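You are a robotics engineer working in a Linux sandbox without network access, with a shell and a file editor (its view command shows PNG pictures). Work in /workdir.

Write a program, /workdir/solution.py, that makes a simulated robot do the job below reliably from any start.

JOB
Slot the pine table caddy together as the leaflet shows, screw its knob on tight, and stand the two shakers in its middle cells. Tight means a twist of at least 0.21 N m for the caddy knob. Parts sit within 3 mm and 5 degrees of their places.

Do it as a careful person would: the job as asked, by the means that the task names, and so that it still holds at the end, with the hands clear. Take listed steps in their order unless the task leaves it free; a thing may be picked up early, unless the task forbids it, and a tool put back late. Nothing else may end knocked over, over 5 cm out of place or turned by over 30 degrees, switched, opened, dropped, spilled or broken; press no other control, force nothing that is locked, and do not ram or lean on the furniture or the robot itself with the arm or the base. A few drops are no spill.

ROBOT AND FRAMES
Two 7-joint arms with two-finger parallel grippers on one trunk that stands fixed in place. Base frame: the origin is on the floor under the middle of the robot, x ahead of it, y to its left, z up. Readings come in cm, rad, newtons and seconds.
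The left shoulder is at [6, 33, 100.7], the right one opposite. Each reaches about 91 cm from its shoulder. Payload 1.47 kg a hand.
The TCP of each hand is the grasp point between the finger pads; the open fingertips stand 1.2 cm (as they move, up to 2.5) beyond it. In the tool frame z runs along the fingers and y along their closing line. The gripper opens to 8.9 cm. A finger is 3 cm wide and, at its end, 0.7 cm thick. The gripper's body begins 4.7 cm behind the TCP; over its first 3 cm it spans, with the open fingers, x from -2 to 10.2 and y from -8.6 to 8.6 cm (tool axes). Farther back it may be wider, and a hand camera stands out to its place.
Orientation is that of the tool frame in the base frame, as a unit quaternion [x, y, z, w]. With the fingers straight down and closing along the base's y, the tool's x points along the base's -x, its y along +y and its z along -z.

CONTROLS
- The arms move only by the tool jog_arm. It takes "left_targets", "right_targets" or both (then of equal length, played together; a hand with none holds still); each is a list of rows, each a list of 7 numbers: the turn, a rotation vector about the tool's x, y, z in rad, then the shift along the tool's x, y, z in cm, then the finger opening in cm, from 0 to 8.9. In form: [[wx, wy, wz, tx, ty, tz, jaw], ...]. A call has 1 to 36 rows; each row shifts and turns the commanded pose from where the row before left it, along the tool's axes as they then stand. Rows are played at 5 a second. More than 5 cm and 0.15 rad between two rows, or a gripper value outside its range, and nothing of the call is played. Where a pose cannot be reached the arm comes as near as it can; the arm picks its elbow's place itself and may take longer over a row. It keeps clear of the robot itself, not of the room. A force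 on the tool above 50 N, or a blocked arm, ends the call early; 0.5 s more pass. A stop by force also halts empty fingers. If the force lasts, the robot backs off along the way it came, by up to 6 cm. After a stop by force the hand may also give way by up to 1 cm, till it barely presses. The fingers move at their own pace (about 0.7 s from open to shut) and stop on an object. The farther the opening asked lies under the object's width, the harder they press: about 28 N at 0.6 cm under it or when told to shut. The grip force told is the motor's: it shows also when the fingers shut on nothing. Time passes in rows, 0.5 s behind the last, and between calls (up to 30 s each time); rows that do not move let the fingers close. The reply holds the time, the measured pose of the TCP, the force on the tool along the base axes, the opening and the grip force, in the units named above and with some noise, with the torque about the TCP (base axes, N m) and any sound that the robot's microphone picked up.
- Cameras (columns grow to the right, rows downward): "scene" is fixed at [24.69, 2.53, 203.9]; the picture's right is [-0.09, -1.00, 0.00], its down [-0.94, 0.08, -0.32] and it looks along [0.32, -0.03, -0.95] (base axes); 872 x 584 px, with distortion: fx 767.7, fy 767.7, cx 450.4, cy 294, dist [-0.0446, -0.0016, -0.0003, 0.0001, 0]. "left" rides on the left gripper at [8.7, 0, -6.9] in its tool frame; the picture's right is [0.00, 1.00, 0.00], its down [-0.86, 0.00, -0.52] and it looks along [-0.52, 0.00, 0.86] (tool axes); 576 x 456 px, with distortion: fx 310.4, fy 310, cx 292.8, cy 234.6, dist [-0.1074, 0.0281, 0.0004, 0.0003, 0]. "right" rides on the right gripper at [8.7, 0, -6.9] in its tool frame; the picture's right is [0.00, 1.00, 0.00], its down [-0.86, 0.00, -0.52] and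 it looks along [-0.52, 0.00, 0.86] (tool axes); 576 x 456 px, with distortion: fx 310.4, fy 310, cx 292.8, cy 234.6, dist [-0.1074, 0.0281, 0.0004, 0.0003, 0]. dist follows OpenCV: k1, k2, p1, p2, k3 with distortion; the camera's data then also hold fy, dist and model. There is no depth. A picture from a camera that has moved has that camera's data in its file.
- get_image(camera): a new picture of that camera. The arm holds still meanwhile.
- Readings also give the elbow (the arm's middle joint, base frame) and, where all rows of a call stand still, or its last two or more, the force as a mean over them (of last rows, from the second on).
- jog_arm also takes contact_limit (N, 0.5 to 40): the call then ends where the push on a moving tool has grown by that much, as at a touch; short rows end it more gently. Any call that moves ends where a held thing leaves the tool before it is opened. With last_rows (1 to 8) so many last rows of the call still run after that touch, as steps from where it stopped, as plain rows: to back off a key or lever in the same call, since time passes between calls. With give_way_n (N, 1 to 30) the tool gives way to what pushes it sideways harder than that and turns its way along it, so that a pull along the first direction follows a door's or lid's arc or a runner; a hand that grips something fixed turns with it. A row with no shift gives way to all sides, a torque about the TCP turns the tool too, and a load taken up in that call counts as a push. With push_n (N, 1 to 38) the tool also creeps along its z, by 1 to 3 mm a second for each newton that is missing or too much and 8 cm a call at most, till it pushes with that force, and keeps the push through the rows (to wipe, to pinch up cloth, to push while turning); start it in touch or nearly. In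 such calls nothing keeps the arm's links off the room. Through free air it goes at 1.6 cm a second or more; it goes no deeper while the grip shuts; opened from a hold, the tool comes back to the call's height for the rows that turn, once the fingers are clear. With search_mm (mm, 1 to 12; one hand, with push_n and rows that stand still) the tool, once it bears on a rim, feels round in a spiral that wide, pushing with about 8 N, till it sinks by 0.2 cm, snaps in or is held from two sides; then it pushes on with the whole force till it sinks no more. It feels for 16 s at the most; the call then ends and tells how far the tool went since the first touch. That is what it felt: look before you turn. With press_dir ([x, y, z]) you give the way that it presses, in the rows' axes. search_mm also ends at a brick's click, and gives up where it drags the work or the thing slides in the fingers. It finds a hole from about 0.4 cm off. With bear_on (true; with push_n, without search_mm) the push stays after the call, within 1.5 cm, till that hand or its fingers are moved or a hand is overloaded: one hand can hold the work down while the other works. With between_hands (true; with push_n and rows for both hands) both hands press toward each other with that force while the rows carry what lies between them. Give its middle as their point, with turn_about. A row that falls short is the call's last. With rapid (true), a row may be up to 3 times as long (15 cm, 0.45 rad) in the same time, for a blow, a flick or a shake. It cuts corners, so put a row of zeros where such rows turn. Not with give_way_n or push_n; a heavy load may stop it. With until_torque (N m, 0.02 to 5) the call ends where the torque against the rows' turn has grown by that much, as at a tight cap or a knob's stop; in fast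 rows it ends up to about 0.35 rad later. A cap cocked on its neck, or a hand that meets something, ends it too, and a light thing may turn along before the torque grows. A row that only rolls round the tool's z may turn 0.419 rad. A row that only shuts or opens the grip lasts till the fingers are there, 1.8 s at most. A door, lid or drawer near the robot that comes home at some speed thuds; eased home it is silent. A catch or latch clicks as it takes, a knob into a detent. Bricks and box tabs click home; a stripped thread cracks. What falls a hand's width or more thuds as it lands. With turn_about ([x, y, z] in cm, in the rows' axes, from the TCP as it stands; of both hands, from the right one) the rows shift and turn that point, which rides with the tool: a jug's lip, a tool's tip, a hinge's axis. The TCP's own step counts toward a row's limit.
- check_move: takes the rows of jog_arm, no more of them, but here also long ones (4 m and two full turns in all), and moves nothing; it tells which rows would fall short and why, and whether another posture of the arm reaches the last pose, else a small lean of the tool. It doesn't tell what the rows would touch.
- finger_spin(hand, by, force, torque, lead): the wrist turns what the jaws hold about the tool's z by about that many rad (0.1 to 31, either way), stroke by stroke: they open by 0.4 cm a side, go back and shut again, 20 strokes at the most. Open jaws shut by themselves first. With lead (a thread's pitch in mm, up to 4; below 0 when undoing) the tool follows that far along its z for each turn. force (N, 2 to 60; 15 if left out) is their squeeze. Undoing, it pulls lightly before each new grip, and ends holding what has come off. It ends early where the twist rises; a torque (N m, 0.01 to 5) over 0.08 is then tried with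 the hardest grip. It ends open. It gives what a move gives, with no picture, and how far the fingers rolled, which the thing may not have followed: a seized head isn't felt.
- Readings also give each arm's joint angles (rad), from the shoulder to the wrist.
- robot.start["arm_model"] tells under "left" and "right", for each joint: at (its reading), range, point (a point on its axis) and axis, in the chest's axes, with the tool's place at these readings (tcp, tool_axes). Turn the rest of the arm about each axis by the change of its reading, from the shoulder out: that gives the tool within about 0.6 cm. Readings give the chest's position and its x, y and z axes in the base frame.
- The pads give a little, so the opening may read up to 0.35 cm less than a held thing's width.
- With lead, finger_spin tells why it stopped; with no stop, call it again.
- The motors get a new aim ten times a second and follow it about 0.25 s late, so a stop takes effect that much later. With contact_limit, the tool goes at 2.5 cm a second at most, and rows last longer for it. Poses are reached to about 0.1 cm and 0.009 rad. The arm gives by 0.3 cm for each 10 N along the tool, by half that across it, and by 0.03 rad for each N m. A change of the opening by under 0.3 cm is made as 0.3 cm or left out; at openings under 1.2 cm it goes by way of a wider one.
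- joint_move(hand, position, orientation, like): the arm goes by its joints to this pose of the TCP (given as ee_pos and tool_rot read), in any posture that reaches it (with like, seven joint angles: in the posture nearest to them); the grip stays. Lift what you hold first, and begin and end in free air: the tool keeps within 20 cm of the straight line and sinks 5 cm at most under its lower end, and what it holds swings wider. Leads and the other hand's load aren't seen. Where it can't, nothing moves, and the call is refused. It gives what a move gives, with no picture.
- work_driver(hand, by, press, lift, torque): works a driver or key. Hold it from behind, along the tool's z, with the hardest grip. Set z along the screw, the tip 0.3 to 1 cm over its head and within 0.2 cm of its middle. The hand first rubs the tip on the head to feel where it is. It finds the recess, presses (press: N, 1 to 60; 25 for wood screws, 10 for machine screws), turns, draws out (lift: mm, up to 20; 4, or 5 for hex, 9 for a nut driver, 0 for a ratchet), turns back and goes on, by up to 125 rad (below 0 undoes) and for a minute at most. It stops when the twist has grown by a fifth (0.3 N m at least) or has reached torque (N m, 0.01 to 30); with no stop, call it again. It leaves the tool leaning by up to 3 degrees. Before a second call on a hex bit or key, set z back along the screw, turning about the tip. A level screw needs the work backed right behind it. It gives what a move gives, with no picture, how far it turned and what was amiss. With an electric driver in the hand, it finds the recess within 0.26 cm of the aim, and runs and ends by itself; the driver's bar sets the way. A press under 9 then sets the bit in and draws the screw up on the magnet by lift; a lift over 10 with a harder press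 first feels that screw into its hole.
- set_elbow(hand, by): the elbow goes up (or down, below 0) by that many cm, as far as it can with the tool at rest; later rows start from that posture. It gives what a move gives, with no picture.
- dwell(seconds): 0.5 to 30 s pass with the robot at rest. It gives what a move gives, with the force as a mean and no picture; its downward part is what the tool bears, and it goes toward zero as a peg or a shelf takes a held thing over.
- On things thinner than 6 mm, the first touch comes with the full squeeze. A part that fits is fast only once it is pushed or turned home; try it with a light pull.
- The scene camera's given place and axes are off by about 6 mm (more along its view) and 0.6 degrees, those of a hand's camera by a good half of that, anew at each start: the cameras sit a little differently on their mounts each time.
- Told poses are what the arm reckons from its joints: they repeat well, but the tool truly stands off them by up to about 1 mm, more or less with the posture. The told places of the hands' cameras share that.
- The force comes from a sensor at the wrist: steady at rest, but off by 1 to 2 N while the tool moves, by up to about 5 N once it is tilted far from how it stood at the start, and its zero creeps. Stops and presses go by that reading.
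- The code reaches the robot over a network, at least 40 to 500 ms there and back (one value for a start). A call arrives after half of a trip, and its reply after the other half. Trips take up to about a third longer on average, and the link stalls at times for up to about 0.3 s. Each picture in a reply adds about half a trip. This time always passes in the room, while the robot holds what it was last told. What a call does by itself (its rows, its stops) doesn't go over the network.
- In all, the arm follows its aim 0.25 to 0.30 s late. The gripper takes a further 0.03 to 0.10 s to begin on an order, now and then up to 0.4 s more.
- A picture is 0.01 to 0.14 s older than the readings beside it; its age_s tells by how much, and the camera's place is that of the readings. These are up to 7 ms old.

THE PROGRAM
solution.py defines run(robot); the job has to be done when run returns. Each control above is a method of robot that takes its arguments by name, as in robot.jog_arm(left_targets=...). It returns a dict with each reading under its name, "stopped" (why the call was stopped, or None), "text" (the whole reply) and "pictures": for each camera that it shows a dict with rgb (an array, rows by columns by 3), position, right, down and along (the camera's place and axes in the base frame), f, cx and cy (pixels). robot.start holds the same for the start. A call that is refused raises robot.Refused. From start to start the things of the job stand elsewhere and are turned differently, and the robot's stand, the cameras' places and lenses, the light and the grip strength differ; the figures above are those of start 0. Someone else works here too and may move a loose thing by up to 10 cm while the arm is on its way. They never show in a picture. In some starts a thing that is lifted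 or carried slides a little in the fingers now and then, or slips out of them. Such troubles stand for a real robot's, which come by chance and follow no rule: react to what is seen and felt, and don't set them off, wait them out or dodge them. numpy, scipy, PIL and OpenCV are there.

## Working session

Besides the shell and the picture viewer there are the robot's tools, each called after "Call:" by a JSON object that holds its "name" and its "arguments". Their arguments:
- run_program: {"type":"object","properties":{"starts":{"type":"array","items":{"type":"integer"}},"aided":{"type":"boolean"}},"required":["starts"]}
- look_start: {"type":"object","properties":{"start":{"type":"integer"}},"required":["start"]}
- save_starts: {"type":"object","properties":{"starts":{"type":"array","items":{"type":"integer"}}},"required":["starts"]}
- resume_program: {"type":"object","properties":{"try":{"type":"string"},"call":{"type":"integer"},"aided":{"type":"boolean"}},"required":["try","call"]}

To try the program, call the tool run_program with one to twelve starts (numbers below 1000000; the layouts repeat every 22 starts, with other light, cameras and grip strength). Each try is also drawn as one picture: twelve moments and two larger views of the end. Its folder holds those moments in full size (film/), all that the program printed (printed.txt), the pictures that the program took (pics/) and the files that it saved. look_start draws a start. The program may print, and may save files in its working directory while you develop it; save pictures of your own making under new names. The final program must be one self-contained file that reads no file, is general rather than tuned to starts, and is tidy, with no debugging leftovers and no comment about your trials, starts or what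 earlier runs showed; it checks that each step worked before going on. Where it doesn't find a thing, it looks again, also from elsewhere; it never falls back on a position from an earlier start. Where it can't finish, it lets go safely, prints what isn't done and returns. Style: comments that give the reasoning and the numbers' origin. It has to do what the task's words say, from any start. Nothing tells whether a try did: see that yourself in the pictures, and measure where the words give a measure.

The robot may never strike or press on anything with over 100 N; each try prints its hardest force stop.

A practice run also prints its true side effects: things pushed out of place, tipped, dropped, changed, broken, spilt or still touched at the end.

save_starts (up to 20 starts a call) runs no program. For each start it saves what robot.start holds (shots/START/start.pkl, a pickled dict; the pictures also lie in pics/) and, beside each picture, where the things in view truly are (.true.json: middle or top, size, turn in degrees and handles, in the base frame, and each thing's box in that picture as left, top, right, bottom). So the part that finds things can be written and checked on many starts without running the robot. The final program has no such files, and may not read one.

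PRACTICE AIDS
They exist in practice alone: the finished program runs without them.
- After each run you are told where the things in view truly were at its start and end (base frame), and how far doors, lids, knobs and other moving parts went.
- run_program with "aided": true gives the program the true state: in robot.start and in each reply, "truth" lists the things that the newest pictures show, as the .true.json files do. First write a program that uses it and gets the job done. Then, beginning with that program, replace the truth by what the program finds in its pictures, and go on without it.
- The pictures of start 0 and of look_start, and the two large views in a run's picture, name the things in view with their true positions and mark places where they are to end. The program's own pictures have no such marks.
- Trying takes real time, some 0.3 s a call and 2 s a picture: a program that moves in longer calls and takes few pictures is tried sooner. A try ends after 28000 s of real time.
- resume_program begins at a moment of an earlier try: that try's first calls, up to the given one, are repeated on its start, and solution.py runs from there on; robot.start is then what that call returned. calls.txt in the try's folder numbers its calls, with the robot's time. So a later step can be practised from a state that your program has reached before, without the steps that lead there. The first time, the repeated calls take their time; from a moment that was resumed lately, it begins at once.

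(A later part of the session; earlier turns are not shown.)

```bash
cd /workdir; cat src/60_crew.py
```

```text
# ---------------------------------------------------------------- getting about and looking

SAFE = 1.5      # room kept round hand and load while they travel
APART = 2.5     # room kept between the two arms


class NoWay(Trouble):
    """A hand is boxed in."""


def between(a, b):
    """The least room between two sets of balls."""
    b = b[(np.abs(b[:, :3] - a[:, :3].mean(0)) < np.ptp(a[:, :3], axis=0) + 20).all(1)]
    return (cdist(a[:, :3], b[:, :3]) - a[:, 3:] - b[:, 3]).min(initial=20.0)


class Crew:
    """Both arms, moving among the things of the scene and keeping the scene up to date."""

    def __init__(self, robot):
        self.scene = Scene()
        self.arms = left, right = Arm(robot, "left"), Arm(robot, "right")
        left.other, right.other = right, left
        self.worker = None      # the arm that last took something
        self.making_way = False
        self.doubtful = set()   # things that someone may have moved
        self.fallen = set()     # things that have slipped out of the fingers
        self.failures, self.dice = 0, np.random.default_rng(0)

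    def whim(self, *shape):
        """Chance costs that grow with a step's failures, so that a new try isn't the same one."""
        return self.dice.random(shape) * min(self.failures, 3)

    def skim(self, arm, start, goal):
        """Poses from over the start to over the goal that keep a load as low as the things under
        it allow, so that it can't fall far; None if no height will do."""
        scene, low = self.scene, min(start.t[2], goal.t[2])
        first, last = (pose.moved(EZ * (low - pose.t[2])) for pose in (start, goal))
        poses, lifts = [first, *arm.path(first, last)], [0]
        for pose in poses:
            lifts.append(max(lifts[-1] - 3, 0))
            while scene.clearance(arm.swept(arm.leaned(pose.moved(lifts[-1] * EZ))), scene.family(arm.held)) < SAFE:
                lifts[-1] += 1
                if lifts[-1] > 30:
                    return None
        lifts = np.array(lifts[1:], float)
        lifts[[0, -1]] = np.maximum(lifts[[0, -1]], (start.t[2] - low, goal.t[2] - low))
        # One hump with sloping sides, a step wider than needed since the arm cuts corners.
        lifts = np.minimum(np.maximum.accumulate(lifts), np.maximum.accumulate(lifts[::-1])[::-1])
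        steps = np.abs(np.arange(len(lifts)) - np.arange(len(lifts))[:, None])
        lifts = (lifts - 2.2 * np.maximum(steps - 1, 0)).max(1)
        return [arm.leaned(pose.moved(lift * EZ)) for pose, lift in zip(poses, lifts)]

    def ways(self, arm, start, goal, detour):
        """Ways between two poses, the better ones first, each as its legs (up, across, down).
        A detour draws the hand back toward its shoulder at one end or both."""
        def legs(*poses):
            return [[arm.leaned(a), *arm.path(a, b)] for a, b in zip(poses, poses[1:])
                    if np.any(np.greater(a.apart(b), (0.05, 0.3 * DEG)))]

        across = arm.held and self.skim(arm, start, goal)
        if across:
            yield legs(start, across[0]), [across], legs(across[-1], goal)
        yield [], [[start, *arm.path(start, goal)]], []
        inward = spin(arm.azimuth(goal.t)) @ -EX
        for back, on in [(0, 0)] + [(0, 12), (12, 0), (12, 12), (20, 20)] * detour:
            for rise in np.arange(0, 26, 1.5):
                height = max(start.t[2], goal.t[2]) + rise
                a, b = (p.moved(EZ * (height - p.t[2])) for p in (start, goal))
                across = [a, a.moved(back * inward), b.moved(on * inward)] + [goal.moved(on * inward), goal] * bool(on)
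                yield legs(start, a), legs(*across) or [[b]], legs(b, goal) * (not on)

    def route(self, arm, goal, detour=False):
        """The first way to a pose that keeps clear of things and of the other arm, as
        (legs up and across, leg down); None if there is none."""
        start = arm.tool.world()
        ignore = self.scene.family(arm.held) if arm.held else []
        other = arm.other.swept()
        apart = min(APART, between(arm.swept(start), other) - 0.2)
        crossings = 0
        for up, across, down in self.ways(arm, start, goal, detour):
            if self.scene.clearance(arm.swept(*sum(across, [])), ignore) >= SAFE - 0.1:
                if between(arm.swept(*sum(up + across + down, [])[::-2]), other) > apart:
                    return up + across, down
                crossings += 1
                if crossings > 2 and not detour:
                    break
        return None

    def free_way(self, arm, goal):
        """A route for which the other hand has made way if it had to and could."""
        way = self.route(arm, goal)
        if not way and self.make_way(arm.other):
            way = self.route(arm, goal)
        way = way or self.route(arm, goal, True)
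        if not way:
            raise NoWay(f"there is no free way for the {arm.side} hand")
        return way

    def make_way(self, arm):
        """Withdraw a hand unless it is busy or is itself being waited for."""
        if arm.busy() or self.making_way:
            return False
        self.making_way = True
        try:
            self.withdraw(arm)
            return True
        except NoWay:
            return False
        finally:
            self.making_way = False

    def travel(self, arm, goal, jaw=None):
        """Take a hand to a pose, in a posture from which it can go on."""
        if jaw is not None and not arm.held:
            arm.jaw = jaw
        if arm.at(goal, 0.1, 0.5 * DEG) and arm.jaw == arm.jaw_sent:
            return
        over, down = self.free_way(arm, goal)
        # The elbow drifts with every move, so an empty hand takes the chance to set it right.
        q = arm.follow(arm.q, sum(over + down, []))
        if q is None or not arm.held and np.abs(q - arm.posture(goal)).max() > 0.8:
            if self.swing_over(arm, goal):
                over, down = self.free_way(arm, goal)
        arm.go(*over)
        if down:
            arm.go(*down)

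    def swing_over(self, arm, goal):
        """Go by the joints to a pose high over the goal; says whether that could be done."""
        scene, start = self.scene, arm.tool.world()
        ignore = scene.family(arm.held) if arm.held else []
        # Such a move may sink 5 cm under its lower end, and what is held hangs farther down.
        height = max(b.top() for b in scene.besides(ignore)) + 9 + 9 * bool(arm.held)
        start, high = (arm.leaned(p.moved(EZ * max(height - p.t[2], 0))) for p in (start, goal))
        inward = spin(arm.azimuth(goal.t)) @ -EX
        ends = [high.moved(back * inward) for back in (0, 5, -5, 12)]
        rise = arm.path(arm.tool.world(), start)
        first = arm.follow(arm.q, rise)
        first = arm.q if first is None else first
        for end, cost in zip(ends, arm.strain(ends)):
            postures = np.linspace(first, arm.posture(end), 11)
            poses = [arm.links(q)[0] for q in postures]
            if cost == np.inf or scene.clearance(arm.swept(*poses[1:]), ignore) < SAFE + 1:
                continue
            near = between(arm.swept(*rise, *poses), arm.other.swept()) < APART + 1
            if near and not self.make_way(arm.other):
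                continue
            if not arm.at(start, 1, 5 * DEG):
                arm.move(rise)
            # A swing that would dip or bulge too far to be allowed is made in two halves.
            dip = min(start.t[2], end.t[2]) - min(pose.t[2] for pose in poses)
            with contextlib.suppress(Refusal):
                if dip > 4 or norm(poses[5].t - (start.t + end.t) / 2) > 17:
                    arm.swing_to(poses[5], postures[5])
                arm.swing_to(end)
                return True
        return False

    def withdraw(self, arm):
        """Send a hand out of the way; with a load, over where that came from, so that it would
        fall on the table if it slipped."""
        if arm.held:
            self.travel(arm, arm.leaned(arm.over_source(self.scene.top() + 12)))
        else:
            self.travel(arm, arm.rest, OPEN)

    # -- looking

    def vantage(self, arm, target, slopes, distance, avoid=None, merit=lambda eye: 1):
        """The best pose to see a point from, as (cost, pose).

        avoid: balls to keep away from; merit: how good a place is for the camera, from 0 to 1.
        """
        choices = list(itertools.product(range(-75, 76, 15), slopes, (0, 4, 8), (7, 18)))
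        poses = [camera_pose(target, arm.azimuth(target) + turn * DEG, slope * DEG, distance + extra, up * DEG)
                 for turn, slope, extra, up in choices]
        costs = arm.strain(poses) + self.whim(len(poses)) + [
            0.1 * extra + 0.03 * (abs(slope - slopes[0]) + up) for _, slope, extra, up in choices]
        best = np.inf, None
        for i in np.argsort(costs):
            if costs[i] >= best[0]:
                break
            cost = costs[i] + 8 * (1 - merit(poses[i].out(CAMERA)))
            if cost < best[0] and self.is_free(arm, poses[i], avoid):
                best = cost, poses[i]
        return best

    def is_free(self, arm, pose, avoid=None):
        balls = arm.balls(pose, gap=OPEN)
        return (self.scene.clearance(balls) > SAFE + 0.3
                and (avoid is None or between(balls, avoid) > APART + 0.5))

    def look(self, arm):
        """A picture. Loose things that should show in it and don't are noted as doubtful."""
        scene, view = self.scene, arm.look()
        for body in (*scene.shakers, scene.knob):
            if body in scene.known and not body.parent and colour_match([view], body, scene.known, 1) < 0.15:
                self.doubtful.add(body)
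        # The floor is loose till it carries a part; its slots tell whether it is still in place.
        floor = scene.floor
        bare = floor in scene.known and not floor.parent and not scene.family(floor)[1:]
        if bare and len(Edges(view, [floor], scene.known, 1).uv) > 70:
            if not self.sees(floor, [view], 0.7) and scene.scores[floor][0] < SHOWN:
                self.doubtful.add(floor)
        return view

    def look_at(self, target, slopes, distance):
        """Bring the camera that gets there best to a view of a point; returns its arm, if any."""
        options = [(*self.vantage(arm, target, slopes, distance), arm) for arm in self.arms if not arm.held]
        _, pose, arm = min(options, key=lambda option: option[0])
        if pose is None:
            return None
        self.travel(arm, pose, OPEN)
        self.worker = None
        return arm

    def sees(self, body, views, wide=1.0):
        """Whether the body, with what it rides on, shows about where it is believed to be.
        If so, the belief is corrected."""
        root = body.chain()[-1]
        group = self.scene.family(root)
        before = [Frame(b.t, b.R) for b in group]
        if self.scene.settle(root, views, wide) > SHOWN and (
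                body is root or self.scene.judge([body], views) > 0.8 * SHOWN):
            return True
        for b, pose in zip(group, before):
            b.put(b.parent.world() @ pose if b.parent else pose, b.parent)
        return False

    def overview(self, spots):
        """Pictures straight down; each spot is the camera's place in the cutting board's axes."""
        views, self.worker = [], None
        for arm in self.arms:
            if arm.held and spots:
                self.withdraw(arm)
        for x, y, height in spots:
            arm = self.arms[int(y < 0)]
            arm = arm.other if arm.held else arm
            # A hand that can't get past the other's load looks from nearer its own side.
            for shift in (0, 13, 26):
                pose = arm.leaned(camera_pose(self.scene.mat.out((x, y + shift * arm.sign, 0)), 0, 0, height))
                with contextlib.suppress(NoWay):
                    if arm.strain([pose], -1) < np.inf:
                        self.travel(arm, pose, OPEN)
                        views.append(arm.look())
                        break
        return views

    def locate(self, body, views):
        """Find a thing anew: in the given views from above, else in others from nearer by."""
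        scene, views, fallen = self.scene, list(views), body in self.fallen
        scene.forget(body)
        # Telling how a fallen thing leans takes pictures from places that aren't in one line.
        x, y, _ = np.clip(scene.mat.into(body.middle()), (-8, -30, 0), (0, 30, 0))
        rounds = [[(x - 11, y, 33), (x + 2, y, 33)] * fallen, [(-3, 9, 33), (-12, -9, 33)],
                  [(-8, 42, 38), (-8, -44, 38)], [(-13, 14, 33), (2, -22, 33)]]
        for k, spots in enumerate(rounds):
            views = views[:2 * fallen or 2 * (k == 0)] + self.overview(spots)
            score = views and scene.find(body, views, fallen or k == 3)
            if score:
                # What shows poorly is confirmed from close by, and from another side.
                near = score < 1.6 * SHOWN and self.look_at(body.middle(), (15, 0, 30), 21)
                if not near or self.sees(body, [near.look()], 0.7):
                    return self.fallen.discard(body)
                scene.forget(body)
        raise Trouble(f"the {body.name} is nowhere to be seen")

    def lose(self, body):
        self.scene.forget(body)
        body.put(body.world())
        body.home, self.scene.missed[body] = None, [body.middle()]
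        self.fallen.add(body)

    def take_stock(self):
        """Look over the whole table, and find what isn't where it was."""
        scene = self.scene
        views = self.overview([(-9, 19, 43), (-9, -22, 43)])
        things = [scene.floor, scene.long_rack, scene.short_rack, *scene.shakers, scene.knob, *scene.boards]
        loose = [b for b in things if b.parent is None]
        unseen = [b for b in loose if b in scene.known and not self.sees(b, views)]
        # What has fallen comes first, as it may hide something that hasn't moved at all.
        for body in sorted(loose, key=lambda b: (b not in self.fallen, b in unseen)):
            needed = body not in (scene.long_rack, scene.short_rack) or scene.family(body)[1:]
            if body not in scene.known or body in unseen and needed and not self.sees(body, views):
                for other in unseen:
                    if other is not body and is_turned(other) and not self.sees(other, views):
                        scene.forget(other)
                self.locate(body, views)
        self.doubtful.clear()

    def survey(self):
        """Find the cutting board and the kit, and calibrate both hand cameras on them."""
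        scene, needed = self.scene, SHOWN * (1.5 if self.failures < 2 else 1)
        # From 43 cm up, two pictures cover all of the table that the arms can work on.
        for x, y in ((60, 6), (56, -6), (56, 18)):
            for arm in self.arms:
                arm.swing_to(camera_pose(vec(x, y + 22 * arm.sign, 75), 0, 0, 43))
            views = [arm.look() for arm in self.arms]
            if scene.find_mat(views) and all(
                    scene.find(b, views) for b in (scene.floor, scene.long_rack, scene.short_rack)):
                break
        else:
            raise Trouble("the cutting board with the kit on it is nowhere to be seen")
        # Tilting and rolling a hand tells its camera's error from that of the things' places.
        for arm in self.arms:
            self.withdraw(arm.other)
            toward = arm.azimuth(scene.floor.t)
            place = scene.floor.t + spin(toward) @ vec(-14, 0, 21.5)
            poses = [Frame(place + 3 * EZ * bool(roll), tool_axes(toward, tilt * DEG) @ spin(roll * DEG))
                     for tilt, roll in ((22, 80), (12, 0), (22, -80))]
            _, aslant = self.vantage(arm, scene.floor.t, (30, 25, 35), 30)
            for pose in poses + [aslant] * bool(aslant):
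                self.travel(arm, arm.leaned(pose), OPEN)
                views.append(arm.look())
        # Uncalibrated views can mislead the search, so what fits poorly afterwards is sought anew.
        for _ in range(3):
            poor = [body for body, score in scene.calibrate(views).items() if score < needed]
            if not poor or not all(scene.find(body, views[:2]) for body in poor):
                break
        if poor:
            raise Trouble(f"the pictures of the {poor[0].name} don't agree with each other")
        for body in (*scene.shakers, scene.knob):
            scene.forget(body)
        for body in (*scene.shakers, scene.knob):
            self.locate(body, views[:2])
```

```bash
cd /workdir; sed -n 1,330p src/70_handling.py
```

```text
# ---------------------------------------------------------------- taking and placing

SLIDE = vec(0.4, 0.03, 0.4, 0.5 * DEG, 5 * DEG, 0.5 * DEG)  # of a thing between the pads
ROLL = vec(0, 0, 0, 2 * DEG, 0, 2 * DEG)                    # a thick thing may also roll there
OTHER_ARM = vec(0.25, 0.25, 0.25, 0.004, 0.004, 0.004)      # how far the two arms disagree
HAND_OVER = 8.0                                             # its cost, beside those of grips

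# A way to hold a thing: tool pose, the point between the pads, its width there, the opening,
# and the side from which the hand comes.
Grip = collections.namedtuple("Grip", "pose point width opening cost away", defaults=[EZ])
# A pose for a thing, with the height over it from which it has to go straight down.
Goal = collections.namedtuple("Goal", "pose entry cost")


# How the fingers come in round a turned thing: (room beyond its width, shift along their closing
# line, cost). Off centre, one finger slips in between it and what it has rolled against.
APPROACHES = ((2.3, 0, 0.25), (1.2, 0, 0.5), (1.4, 0.8, 3.5), (1.4, -0.8, 3.5))


def upright_grips(body):
    """From above: a shaker by its cap, the knob by its bulb, the floor by its post."""
    # The pads reach 2.4 cm beyond the TCP. Only the tips take a cap, so that the palm stays
    # above the knob when the shaker stands in its cell.
    tcp, height, width, tilts = {
        "knob": (6.1, 5.8, 3.1, (0, 10, 20, 30)),
        "caddy floor": (7.4, 6.5, 0.6, (10, 20, 30, 40)),
    }.get(body.name, (SHAKER_HEIGHT + 0.3, 8.5, 3.5, (0, 8, 16, 24, 32)))
    point = body.world().out(EZ * height)
    # A knob that has fallen into a cell leaves room only for the tips, or for a part of the pads.
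    offsets = itertools.product((0, -0.7, 0.7), (0, 1.3)) if body.shapes is KNOB else [(0, 0)]
    for yaw, tilt, (room, aside, cost), (shift, back) in itertools.product(
            range(0, 360, 15), tilts, APPROACHES if is_turned(body) else APPROACHES[:2], offsets):
        R = tool_axes(yaw * DEG, tilt * DEG)
        yield Grip(Frame(point - R @ vec(shift, aside, tcp - height + back), R), point,
                   width, width + room, cost + 2 * (abs(shift) + back))


def lying_grips(body):
    """Across a lying knob or shaker, near its top; the tips reach just past its axis. Where it
    has fallen against something, also farther along. Places are (height, cost)."""
    places = ([(5.8, 0), (2.9, 4), (0.9, 5)] if body.shapes is KNOB else
              [(6.0, 0), (8.3, 3), (3.5, 3), (1.5, 4)])
    pose = body.world()
    # Banking lifts one finger over the cutting board's rim; a steep thing allows any bank.
    banks = (-14, 14) + (-60, -40, 40, 60, 90) * int(abs(pose.R[2, 2]) > 0.6)
    slants = [(0, 0), (-12, 0), (12, 0), *((0, bank) for bank in banks)]
    for (height, extra), side, (skew, bank), tilt in itertools.product(
            places, (0, 180), slants, (-30, -20, -10, 0, 15, 30)):
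        yaw = heading(pose.R[:, 2]) + (side + skew) * DEG
        R = rot(pose.R[:, 2] * bank * DEG) @ tool_axes(yaw, tilt * DEG)
        point = pose.out(EZ * height)
        width = 2 * body.shapes[0].radius(height + vec(-1.3, 0, 1.3)).max()     # under a pad
        for back, shift, (room, aside, cost) in itertools.product((1.3, 1.8), (0, -0.7, 0.7), APPROACHES):
            cost += extra + 0.06 * min(abs(skew + bank), 14) + 0.7 * abs(shift) + 1.5 * (back - 1.3)
            yield Grip(Frame(point - R @ vec(shift, aside, back), R), point, width, width + room, cost)


def top_grips(board):
    """By the faces, over the middle of the upper edge, with the camera looking along it.
    A shallow grip is for a board that another has fallen against."""
    pose, (_, half, height) = board.world(), board.high
    for side, tilt, x, depth in itertools.product((0, 180), range(10, 41, 5), (0, -1, -2.5, -4), (0.6, -1.1)):
        along = pose.R @ spin(side * DEG)
        tool = Frame(pose.t + along @ vec(x, 0, height - depth), along @ tool_axes(0, tilt * DEG))
        cost = 0.01 * abs(tilt - 25) - 0.2 * x + 4 * (depth < 0)
        yield Grip(tool, tool.out((1.5 - depth / 2) * EZ), 2 * half, 2 * half + 2.4, cost,
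                   -tool.R[:, 2] if board.tipped else EZ)


def rim_grips(board):
    """By the faces, anywhere round the rim."""
    length, half, height = board.high
    for turn, side in itertools.product((0, 90, 180, 270), (0, 180)):
        rim = board.world() @ Frame(board.pivot, rot(EY * turn * DEG) @ spin(side * DEG))
        span, out = (height / 2, length) if turn % 180 else (length, height / 2)
        for x, tilt, depth, room in itertools.product(
                np.linspace(2.2 - span, span - 2.2, int(span) // 2 * 2 - 1), (-30, -10, 10, 30, 50),
                (0.5, -0.7), (2.4, 1.2)):
            tool = rim @ Frame((x, 0, out - depth), tool_axes(0, tilt * DEG))
            cost = 1.5 + 0.1 * abs(x) + 0.01 * abs(tilt - 10) - 0.5 * depth + 0.6 / room
            yield Grip(tool, tool.out(1.5 * EZ), 2 * half, 2 * half + room, cost, -tool.R[:, 2])


def flat_grips(board):
    """Across a board that lies on a face, from edge to edge; the tips reach nearly through."""
    pose, (length, half, height) = board.world(), board.high
    face = pose.R @ rot(-EX * np.sign(pose.R[2, 1]) * np.pi / 2)     # its z is the upper face's
    places = [0] + [s * x for x in (3.4, 6.8, 10.2, length - 0.5) for s in (-1, 1) if x < length]
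    for x, side, tilt, bank, reach, room in itertools.product(
            places, (0, 180), (0, -12, 12, -25, 25), (0, -12, 12, -24, 24), (0.7, -0.15, -0.35), (2.2, 1.1)):
        low = TAB * (board.shapes is SIDE_RAIL and abs(x) != 6.8)
        width, depth = height - low, 2 * half + reach
        R = face @ rot(EX * bank * DEG) @ tool_axes(side * DEG, tilt * DEG)
        # Aslant, one finger has to go deeper for the other to catch, and a corner leads.
        depth += width / 2 * abs(np.sin(bank * DEG)) - 1.5 * abs(np.sin(tilt * DEG))
        tips = pose.out((x, 0, low + width / 2)) + (half - depth) * face[:, 2]
        cost = (0.6 / (2 * half + reach) + 0.05 * abs(tilt) + 0.1 * abs(bank) + 0.6 / room
                + 0.3 * abs(abs(x) - 6.8))      # out of the middle, which the other hand will take
        yield Grip(Frame(tips - fingertip(width) * R[:, 2], R), tips - 0.3 * R[:, 2], width,
                   min(width + room, OPEN), cost, -R[:, 2])


def grips(body):
    """The ways to take a thing that leave it room in front of the palm."""
    if body.shapes is FLOOR:
        return list(upright_grips(body))
    if is_turned(body):
        ways = upright_grips(body) if stands(body) else lying_grips(body)
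    else:
        ways = [*top_grips(body), *rim_grips(body), *flat_grips(body)] if body.tipped else top_grips(body)
    return [g for g in ways if (body.distance(g.pose.out(PALM[:, :3])) - PALM[:, 3]).min() > 0.2]


def carried(grip, move):
    """The grip, moved along with what it is on."""
    away = grip.away if grip.away is EZ else move.R @ grip.away
    return grip._replace(pose=move @ grip.pose, point=move.out(grip.point), away=away)


def over_top(pose, body):
    """The tool's pose raised till the fingertips can pass over the body."""
    tips = (pose.carry(hand_balls(1.0)) @ vec(0, 0, 1, -1)).min()
    return pose.moved(EZ * (body.top() + SAFE + 0.4 - tips))


def before(grip, body):
    """Where the hand stands before it comes in for a grip."""
    return over_top(grip.pose, body) if grip.away is EZ else grip.pose.moved(5.5 * grip.away)


def fingertips_on(point, yaw, tilt):
    """The tool pose at which the shut fingertips touch a level face at this point."""
    R = tool_axes(yaw, tilt)
    return Frame(point - fingertip(0) * R[:, 2] + 1.5 * np.sin(tilt) * EZ, R)


def turns(pose, count):
    """The pose turned about the vertical through its origin, in equal steps."""
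    return [Frame(pose.t, spin(2 * np.pi * k / count) @ pose.R, pose.parent) for k in range(count)]


class Handling(Crew):

    def __init__(self, robot):
        super().__init__(robot)
        self.shunned = []       # tool poses at which a grip has failed

    def crowding(self, arm, pose, gaps, ignore, away=EZ):
        """How tight it is round a hand that comes in to this pose; infinite if too tight."""
        poses = [pose.moved(away * back) for back in (0, 2, 4)]
        if away is not EZ:
            poses += [pose.moved(5.5 * away + rise * EZ) for rise in (0, 3, 6)]
        room = self.scene.clearance(np.vstack([arm.balls(*poses, gap=gap) for gap in gaps]), ignore)
        return np.inf if room < 0.08 else 0.5 / (min(room, 2) + 0.2)

    def best_goal(self, arm, body, in_hand, width, goals, limit=np.inf):
        """The goal that suits an arm holding the body in this way, as (cost, goal)."""
        back, best = in_hand.inverse(), (limit, None)
        poses = [goal.pose.world() @ back for goal in goals]
        costs = (arm.strain(poses, [goal.entry + 1 for goal in goals]) + [goal.cost for goal in goals]
                 + self.whim(len(goals)))
        for i in np.argsort(costs)[:30]:
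            if costs[i] + 0.2 >= best[0]:
                break
            cost = costs[i] + self.crowding(arm, poses[i], (width, width + 1.2), self.scene.family(body))
            if cost < best[0]:
                best = cost, goals[i]
        return best

    def onward(self, arm, body, grip, goals, limit=np.inf):
        """The cost of bringing the body to a goal with this grip; infinite if over the limit."""
        in_hand = grip.pose.inverse() @ body.world()
        cost, goal = self.best_goal(arm, body, in_hand, grip.width, goals, limit)
        if not goal:
            return np.inf
        # If the arm can't follow the way there, it has to swing the load high up.
        way = arm.path(grip.pose, goal.pose.world().moved(EZ * goal.entry) @ in_hand.inverse())
        return cost + 4 * (arm.follow(arm.posture(grip.pose), way) is None)

    def plan(self, body, goals):
        """The arm and grip that suit both the thing's place and one of the goals, or None."""
        choices, options = grips(body), []
        hands = np.array([g.pose.carry(hand_balls(round(g.width, 1))) for g in choices])
        room = self.scene.room(hands[..., :3].reshape(-1, 3), [body]) - hands[..., 3].ravel()
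        choices = list(itertools.compress(choices, room.reshape(len(hands), -1).min(1) > 0))
        failed = [sum(np.all(np.less(g.pose.apart(p), (2.5, 20 * DEG))) for p in self.shunned) for g in choices]
        for arm in self.arms * bool(choices):
            costs = arm.strain([g.pose for g in choices], 3) + self.whim(len(choices))
            options += [(g.cost + 3 * f + cost, arm, g) for g, f, cost in zip(choices, failed, costs)]
        limit, best = 30.0, None
        for cost, arm, grip in sorted(options, key=lambda option: option[0]):
            if cost + 0.4 >= limit:
                break
            cost += self.crowding(arm, grip.pose, (grip.width, grip.opening), [body], grip.away)
            if cost < limit and body.parent is None:    # it has to show when the hand is over it
                eye, points = before(grip, body).out(CAMERA), body.world().out(body.balls[::2, :3])
                cost += 5 * np.any([b.hides(eye, points) for b in self.scene.besides([body])], 0).mean() ** 2
            if cost + 0.2 < limit:
                cost += min(self.onward(arm, body, grip, goals, limit - cost - 0.1),
                            HAND_OVER if body.tipped and body in self.scene.boards else np.inf)
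                if cost < limit:
                    limit, best = cost, (arm, grip)
        return best

    def take(self, body, goals):
        """Pick a thing up in a way that suits the goals. Returns the arm, or None if none does."""
        for arm in self.arms:
            if arm.held is body:
                return arm
        unseen = False
        for _ in range(7):
            if self.doubtful:
                self.take_stock()
            choice = self.plan(body, goals())
            if not choice:
                return None
            arm, grip = choice
            if arm is not self.worker:
                self.withdraw(arm.other)
                self.worker = arm
            # Look once more with the fingers just clear of it: someone may have moved it meanwhile.
            believed = body.world()
            self.travel(arm, arm.leaned(before(grip, body)), OPEN if grip.away is EZ else grip.opening)
            view = self.look(arm)
            if self.scene.floor in self.doubtful:
                raise Trouble("the caddy floor has been moved")
            if not self.sees(body, [view], 0.5 if body.tipped else 1.0):
                # Either it has been moved, or the rack that it stands in.
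                self.shunned.append(grip.pose)
                if body.parent and unseen:
                    self.lose(body)
                self.scene.forget(body.chain()[-1])
                self.take_stock()
                unseen = True
                continue
            self.doubtful.discard(body)
            if not self.doubtful and np.all(np.less(body.world().apart(believed), (0.8, 8 * DEG))):
                grip = carried(grip, body.world() @ believed.inverse())
                if self.close_on(arm, grip):
                    arm.hold(body, grip.point)
                    self.scene.missed.pop(body, None)
                    arm.go(arm.leaned(arm.tool.moved(2.5 * EZ)), pace=1.5)
                    return arm
        raise Trouble(f"the {body.name} couldn't be taken")

    def close_on(self, arm, grip):
        """Come in round a thing and shut the fingers; says whether they have it."""
        hover = grip.pose.moved(grip.away * ((arm.tool.t - grip.pose.t) @ grip.away))
        arm.jaw = grip.opening
        arm.go(arm.path(arm.tool.world(), arm.leaned(hover)))
        arm.move(arm.path(hover, grip.pose), pace=0.5, contact_limit=6)
        if arm.at(grip.pose, 0.3, 2 * DEG):
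            arm.set_jaw(0)
            if -0.4 < arm.gap - grip.width < 0.3 and arm.gap > 0.3:
                return True
            arm.jaw = grip.opening
        arm.move(arm.path(arm.tool.world(), hover))
        self.shunned.append(grip.pose)
        return False

    def plan_drag(self, board):
        """How to draw a board into the open and nearer, as (arm, tool pose, shift)."""
        scene, pose, options = self.scene, board.world(), []
        if min(rack.distance(pose.out(board.balls[:, :3])).min() for rack in (scene.long_rack, scene.short_rack)) < 0.3:
            raise Trouble(f"the {board.name} is out of reach, and its rack would slide along with it")
        rim = pose.out(board.balls[:, :3]) + 0.4 * EZ       # raised off what it rests on
        rim = rim[scene.room(rim, [board]) > 0]
        tools = [fingertips_on(board.middle() + x * pose.R[:, 0] + board.high[1] * EZ, yaw * DEG, tilt * DEG)
                 for x in (0, -4, 4) for yaw in range(0, 360, 45) for tilt in (0, 15, 30, 45)]
        for length, turn in itertools.product((5, 2.5), range(0, 360, 15)):
            shift = length * spin(turn * DEG) @ EX
            way = rim + np.linspace(0, 1, 16)[:, None, None] * shift
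            grazes = (scene.room(way.reshape(-1, 3), [board]) < -0.05).reshape(16, -1).any(0).sum()
            if grazes < 6 and (scene.mat.into(board.middle() + shift)[0] > -13 or shift[0] > -1):
                room = np.minimum(scene.room(way[-1], [board, scene.mat]), 3)
                gain = room.min() + 5 * room.mean() - 0.4 * shift[0] - 0.5 * grazes - self.whim()
                for arm in self.arms:
                    costs = arm.strain(tools, 4) + arm.strain([tool.moved(shift) for tool in tools], 4)
                    options += [(cost - gain, arm, tool, shift) for cost, tool in zip(costs, tools) if cost < np.inf]
        for _, arm, tool, shift in sorted(options, key=lambda option: option[0]):
            if all(self.crowding(arm, tool.moved(share * shift), [0], [board]) < 1.5 for share in (0, 0.5, 1)):
                return arm, tool, shift
        raise Trouble(f"the {board.name} is out of reach")

    def drag(self, board):
        """Move a board that can't be taken as it lies: the pads hold on it better than the table does."""
        arm, tool, shift = self.plan_drag(board)
        self.withdraw(arm.other)
        self.travel(arm, arm.leaned(over_top(tool, board)), 0)
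        arm.feel(tool.moved(-1.5 * EZ), 5, 0.3, 2)
        start = arm.tool.world()
        arm.move(arm.path(start, start.moved(shift)), pace=0.6, push_n=7)
        board.put(board.world().moved(shift))
        self.let_go_of_all()
        self.lose(board)
        self.take_stock()

    def plan_meeting(self, giver, goals):
        """Where the other hand can take over the held board, as (giver's pose, taker's grip).
        It takes it so that it can go on to a goal; failing that, by an end, to hand it back."""
        scene, taker, board = self.scene, giver.other, giver.held
        offers, giving = [], giver.tool.carry(hand_balls(round(giver.gap + 1, 1)))
        for grip in grips(board):
            if grip.width < grip.opening - 2 < 2:
                room = between(giving, grip.pose.carry(hand_balls(round(grip.opening, 1))))
                in_hand = grip.pose.inverse() @ board.world()
                if room > 1:
                    cost, _ = self.best_goal(taker, board, in_hand, grip.width, goals)
                    in_way = max(9 - norm(in_hand.out(board.high * EZ)), 0)
                    offers.append((grip.cost + 4 / min(room, 4) + min(cost, HAND_OVER + 2 + in_way),
                                   carried(grip, giver.tool.inverse())))
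        # The board is tried in all attitudes, over the cutting board's near half, above the caddy.
        places = [scene.mat.out((x, 0, z)) * [1, 0, 1] + y * EY
                  for x in (-12, -5) for y in (-8, 0, 8, 16) for z in (17, 23)]
        attitudes = [spin(yaw * DEG) @ rot(EY * pitch * DEG) @ rot(EX * roll * DEG) for yaw, pitch, roll
                     in itertools.product(range(0, 360, 30), (0, -25, 25, -55, 55), range(0, 360, 30))]
        poses = stack([Frame(p - R @ board.pivot, R) @ giver.in_hand().inverse()
                       for p in places for R in attitudes])
        strains = giver.strain(poses) + 0.05 * (poses.t[:, 2] - scene.top())
        easy = np.argsort(strains)[:1500]
        poses, strains, options = Frame(poses.t[easy], poses.R[easy]), strains[easy], []
        for cost, grip in sorted(offers, key=lambda offer: offer[0])[:120]:
            costs = cost + strains + self.whim(len(easy)) + np.maximum(
                *(taker.strain(poses @ grip.pose.moved(back * grip.away)) for back in (0, 8)))
            options += [(costs[i], Frame(poses.t[i], poses.R[i]), grip) for i in np.argsort(costs)[:8]]
        for cost, pose, grip in sorted(options, key=lambda option: option[0]):
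            if cost == np.inf:
                break
```

```bash
cd /workdir; sed -n 331,620p src/70_handling.py
```

```text
            taking = pose @ grip.pose
            ready = taking @ Frame(-8 * EZ)
            giving = giver.swept(pose, pose @ Frame(-6 * EZ))
            coming = taker.balls(*(ready.moved(rise * EZ) for rise in (0, 4, 8, 12)), gap=grip.opening)
            if (scene.clearance(np.vstack([giving, coming, taker.balls(taking)]), [board]) > SAFE + 0.5
                    and between(coming, giver.swept(pose)) > APART + 0.3
                    and between(giver.balls(pose)[-4:], taker.balls(taking)) > APART
                    and between(giver.balls(pose), taker.balls(taking)[-4:]) > APART):
                return pose, grip
        raise Trouble(f"there is no way to pass the {board.name} to the other hand")

    def hand_over(self, giver, goals):
        """Pass the held board to the other hand; returns that arm."""
        taker, board = giver.other, giver.held
        self.withdraw(taker)
        self.withdraw(giver)
        self.sight_held(giver, [giver.look()])
        board.tipped = True
        pose, grip = self.plan_meeting(giver, goals)
        grip = carried(grip, giver.in_hand().inverse())
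        self.travel(giver, pose)
        self.travel(taker, (board.world() @ grip.pose) @ Frame(-8 * EZ), grip.opening)
        # The taker goes by its own camera, since the two arms don't quite agree.
        seen = new_board(board.name, board.shapes)
        seen.put(board.world())
        seen.tipped = True
        self.scene.known.remove(board)
        shown = self.sees(seen, [taker.look()], 0.7)
        self.scene.known.append(board)
        grip = carried(grip, seen.world())
        if not shown or not self.close_on(taker, grip):
            raise Trouble(f"the {taker.side} hand didn't get hold of the {board.name}")
        giver.let_go().put(seen.world())
        taker.hold(board, grip.point)
        giver.jaw = min(round(giver.gap + 2, 1), OPEN)
        giver.move(giver.path(giver.tool.world(), giver.tool @ Frame(-6 * EZ)), pace=1.5)
        self.withdraw(giver)
        self.worker = taker
        return taker

    def choose(self, arm, goals, limit=np.inf):
        """The best of the goals for the thing as it now sits in the fingers, or None."""
        return self.best_goal(arm, arm.held, arm.in_hand(), arm.gap, goals, limit)[1]

    def sight_held(self, arm, views):
        """Find how the held thing sits in the fingers: it can slide and swing between the pads."""
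        scene, body, pinch = self.scene, arm.held, arm.pinch
        others, results = scene.besides([body]), []
        if body is scene.floor:     # it hangs level, but turns about its round post
            for _ in range(2):
                sweep(views, [body], others, body, {2: (0.6, 0.15), 5: (8 * DEG, 0.5 * DEG)}, 30)
            scene.adjust(views, [body], {body: vec(0.15, 0.15, 0.3, DEG, DEG, 5 * DEG)})
            return scene.scores[body][0]
        before = Frame(pinch.t, pinch.R)
        for slant in (0, -12, 12, -24, 24):
            pinch.t, pinch.R = before.t.copy(), before.R @ rot(EY * slant * DEG)
            if arm.gap > 4.2:       # a board held by its edges may have squared itself to the pads
                sweep(views, [body], others, pinch, {2: (0.6, 0.2), 3: (14 * DEG, DEG)}, 24)
            sweep(views, [body], others, pinch, {0: (1, 0.125), 2: (1, 0.125), 4: (6 * DEG, DEG)}, 24)
            scene.adjust(views, [body], {pinch: SLIDE + ROLL * (arm.gap > 1.5)})
            results.append((scene.scores[body][0] - 0.004 * abs(slant), pinch.t, pinch.R))
            if results[-1][0] > 0.55:
                break
        score, pinch.t, pinch.R = max(results, key=lambda result: result[0])
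        if score < 0.8 * SHOWN:
            pinch.t, pinch.R = before.t, before.R
        return score

    def release(self, arm):
        """Open the fingers as far as there is room, and rise clear of the thing."""
        body = arm.let_go()
        for room in (2.4, 1.8, 1.2):
            arm.jaw = round(arm.gap + room, 1)
            if self.scene.clearance(arm.balls(gap=arm.jaw), [body]) > 0.4:
                break
        start = arm.tool.world()
        arm.move(arm.path(start, over_top(start, body)), pace=1.5)
        arm.set_jaw(OPEN)

    def let_go_of_all(self):
        """Open the hands that carry nothing, and lift them clear."""
        for arm in sorted(self.arms, key=lambda a: -a.tool.t[2]):
            if not arm.held and arm.jaw != OPEN:
                arm.jaw = max(arm.jaw, round(min(arm.gap + 1.5, OPEN), 1))
                arm.move(arm.path(arm.tool.world(), arm.tool.moved(5.5 * EZ)), pace=2)
                arm.set_jaw(OPEN)

    def set_down(self, body, goals):
        """Carry a thing to one of some places on the table; says whether any could be reached."""
        arm = self.take(body, goals)
        goal = arm and self.choose(arm, goals())
        if not goal:
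            return False

        def over(rise):
            return goal.pose.moved(EZ * rise) @ arm.in_hand().inverse()

        self.travel(arm, arm.leaned(over(arm.sag() + 0.8)))
        self.sight_held(arm, [self.look(arm)])
        arm.go(arm.leaned(over(1.7)))
        # The table is felt for, as the thing may have slid in the fingers unseen.
        if arm.feel(over(-1), 4, 0.4, 1.3) > 1.8:
            raise Trouble(f"the {body.name} met something above the table")
        self.release(arm)
        if stands(body):
            body.put(Frame(np.r_[body.t[:2], goal.pose.t[2]], swing(body.R[:, 2], EZ) @ body.R))
        if not self.sees(body, [self.look(arm)]):
            self.lose(body)
            self.take_stock()
        self.doubtful.discard(body)
        return True

    # -- fitting parts into the caddy

    def post_watcher(self, arm, goal):
        """Have the free hand watch from the side, where the working hand's camera is blind."""
        watcher, body, seat = arm.other, arm.held, goal.pose.world()
        target = seat.t + EZ * (goal.entry + 1)
        lowest = seat @ arm.in_hand().inverse()
        avoid = np.vstack([arm.swept(), arm.swept(lowest, lowest.moved(EZ * (goal.entry + 5)), gap=OPEN)])
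        hand = Body("hand", hand_shapes(round(arm.gap, 1)), lowest.t + EZ * (goal.entry + 0.5), lowest.R)
        foot = seat.out(body.balls[np.argsort(body.balls[:, 2])[:len(body.balls) // 3], :3] * [1, 1, 0.5])
        # The own camera looks along a board; for a round thing, toward the hand's far side.
        blind = unit((target - hand.out(CAMERA)) * [1, 1, 0]) if is_turned(body) else seat.R[:, 0]

        def merit(eye):
            end_on = abs(unit((target - eye) * [1, 1, 0]) @ blind)
            return 1 - 0.5 * hand.hides(eye, foot + EZ * (goal.entry + 0.5)).mean() - max(end_on - 0.7, 0)

        cost, pose = self.vantage(watcher, target, (45, 35, 55, 27), 25, avoid, merit)
        # A hand that already has a good view stays where it is.
        camera = watcher.tool @ Frame(CAMERA, rot(-EY * CAMERA_TILT))
        up, aside, ahead = camera.into(target)
        if (ahead < 35 and abs(aside) < 0.4 * ahead and -0.2 < up / ahead < 0.45 and watcher.jaw == OPEN
                and merit(camera.t) > 0.8 and self.is_free(watcher, watcher.tool, avoid)):
            return
        self.travel(watcher, pose or watcher.rest, OPEN)

    def sight_caddy(self, arm):
        """Locate the caddy with both cameras, in this arm's reckoning; returns the views."""
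        scene = self.scene
        views = own, side = self.look(arm), self.look(arm.other)
        caddy = scene.family(scene.floor)
        if not self.sees(scene.floor, [own], 0.7) and not self.sees(scene.floor, views):
            raise Trouble("the caddy isn't where it was")
        sweep([side], caddy, scene.known, side.slack, {0: (0.8, 0.1), 1: (0.8, 0.1), 2: (0.4, 0.4)}, 20)
        scene.adjust(views, caddy, {scene.floor: UPRIGHT, side.slack: OTHER_ARM})
        return views

    def line_up(self, arm, pose):
        """Look and correct till the held thing hangs at a pose given in the floor's axes."""
        scene, body = self.scene, arm.held

        def miss():
            ends = np.array([body.low, body.high]) * [1, 0, 1]
            return np.abs((body.world().out(ends) - pose.world().out(ends)) * [1, 1, 0.3]).max()

        for _ in range(4):
            views = self.sight_caddy(arm)
            if self.sight_held(arm, views) < 0.8 * SHOWN:
                raise Trouble(f"the {body.name} doesn't show in the fingers")
            scene.adjust(views, [*scene.family(scene.floor), body], {
                scene.floor: UPRIGHT, views[1].slack: OTHER_ARM, arm.pinch: SLIDE + ROLL * (arm.gap > 1.5)})
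            near = miss() < 0.2 and arm.at(pose.world() @ arm.in_hand().inverse(), 0.5)
            for _ in range(2 if near else 1):
                if miss() > 0.05:       # the joints have 0.75 mm of play each way
                    arm.go(arm.leaned(pose.world() @ arm.in_hand().inverse()), pace=1.5)
            if near:
                return

    def fit_in(self, body, goals, aside=0.0):
        """Lower a part into its place in the caddy; says whether any place could be reached.

        aside: how far outward it keeps till the last centimetre.
        """
        if self.is_in(body, goals):
            return True
        arm = self.take(body, lambda: goals)
        if not arm:
            return False
        for _ in range(3 * (body in self.scene.boards)):
            if self.choose(arm, goals, 20):
                break
            arm = self.hand_over(arm, goals)
        goal = self.choose(arm, goals)
        if not goal and body in self.scene.boards:
            raise Trouble(f"the {body.name} can't be brought to its place as it is held")
        if not goal:
            return False
        seat = goal.pose
        out = unit(seat.t * [1, 1, 0]) * aside

        def over(rise, shift=out):
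            return Frame(seat.t + EZ * rise + shift, seat.R, seat.parent)

        def tool(rise, shift=out):
            return over(rise, shift).world() @ arm.in_hand().inverse()

        def lower(rise, shift, force=5):
            arm.feel(tool(rise, shift), force, 0.4 if goal.entry > 2 and force < 10 else 0.2, 0.5)
            return body.world().t[2] - seat.world().t[2]

        self.travel(arm, arm.leaned(tool(goal.entry + 1 + arm.sag(), 4 * out)))
        self.post_watcher(arm, goal)
        for attempt in range(3):
            self.line_up(arm, over(goal.entry + 0.5))
            if aside and lower(0.7, out) < 0.9:
                arm.go(tool(0.7, 0))
            shift = np.zeros(3)
            high = lower(-0.3, shift)
            # The post fits to within 1 mm. A part that stands on the rim is tried a bit to each side.
            for turn in range(0, 360, 60) if not aside else ():
                if abs(high - goal.entry) < 0.4:
                    shift = spin((turn + 30 * attempt) * DEG) @ EX * (0.13 + 0.04 * attempt)
                    for _ in range(2):
                        arm.move(tool(goal.entry + 0.5, shift))
                    high = lower(-0.3, shift)
            if 0.2 < high < goal.entry - 0.3 and not aside:     # it has gone in, but rubs
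                high = lower(-0.3, shift, 12)
            if high < 0.35:
                self.release(arm)
                body.put(seat.world())
                if not self.verify(arm, body, seat):
                    raise Trouble(f"the {body.name} doesn't sit in its place")
                return True
            start = arm.tool.world()
            arm.go(arm.path(start, start.moved(EZ * (goal.entry + 1 - high))), pace=1.5)
        raise Trouble(f"the {body.name} stops {high:.1f} cm above its place")

    def is_in(self, body, goals):
        """Whether an earlier try, or a fall, has left the part in its place, as a fresh look shows."""
        pose = body.world()
        seat = min((goal.pose for goal in goals), key=lambda seat: seat.world().apart(pose)[1])
        near = norm(seat.world().t - pose.t) < 1.3 and lean(body) < 10 * DEG
        if not near or any(arm.held is body for arm in self.arms):
            return False
        arm = self.look_at(body.middle(), (25, 35, 15), 21)
        return bool(arm) and self.verify(arm, body, seat)

    def offset(self, body, seat, views):
        """Measure how far a part is off its seat: (sideways, in height, slant); infinite if unseen."""
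        scene = self.scene
        # The post leaves the knob only its height, and a shaker has nothing to be stuck on.
        side, rise = 0.1 if body is scene.knob else 0.5, 0.1 if body in scene.shakers else 1.2
        sweep(views, [body], scene.known, body, {0: (side, 0.1), 1: (side, 0.1), 2: (rise, 0.1)}, 24)
        scene.adjust(views, [body], {body: np.r_[side / 2, side / 2, rise / 3, vec(6, 6, 2) * side * DEG]})
        if scene.judge([body], views) < 0.8 * SHOWN:
            return [np.inf] * 3
        ends = [body.pivot + s * EX * body.high * (not is_turned(body)) for s in (-1, 1)]
        shift = body.out(ends) - seat.out(ends)
        return norm(shift[:, :2], axis=1).max(), shift[:, 2].max(), angle_between(body.R[:, 2], seat.R[:, 2])

    def verify(self, arm, body, seat):
        """Check in pictures that a part sits in its place, pressing a board home that stands proud."""
        scene = self.scene
        # 3 mm and 5 degrees are allowed. A board that is down is held nearer than that by its
        # joints, so for boards the height decides. The knob is drawn down by its thread.
        limits = ((0.45, 0.2, 7 * DEG) if body in scene.boards else
                  (0.27, 0.27, 4.5 * DEG) if body in scene.shakers else (0.3, 0.6, 5 * DEG))
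        body.put(body.world(), scene.floor)
        for _ in range(3):
            body.home, body.play, body.tipped = Frame(seat.t, seat.R), JOINT_PLAY * (1 + 2 * is_turned(body)), False
            offset = self.offset(body, seat, self.sight_caddy(arm))
            if np.all(np.less(offset, limits)):
                return True
            if is_turned(body) or offset[0] == np.inf or not self.press(arm, body):
                break
        body.put(body.world())
        body.home, body.tipped = None, body in scene.boards
        return False

    def press(self, arm, board):
        """Press on a board's higher end with the shut fingers; says whether that could be done."""
        pose, (length, _, height) = board.world(), board.high
        end = np.sign(pose.R[2, 0]) * (5 if abs(pose.R[2, 0]) > 0.5 * DEG else 1.8)
        point, options = pose.out((end, 0, height)), []
        for side, tilt in itertools.product((90, 270), (0, 10, 20)):    # the tips lie across it
            tool = fingertips_on(point, heading(pose.R[:, 0]) + side * DEG, tilt * DEG)
            options.append((arm.strain([tool], 3)[0] + 0.03 * tilt + self.crowding(arm, tool, [0], [board]), tool))
        cost, tool = min(options, key=lambda option: option[0])
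        if cost == np.inf:
            return False
        self.travel(arm, tool.moved(2.5 * EZ), 0)
        arm.feel(tool.moved(-2 * EZ), 12, 0.3, 2)
        arm.move(tool.moved(4 * EZ))
        arm.set_jaw(OPEN)
        return True
```

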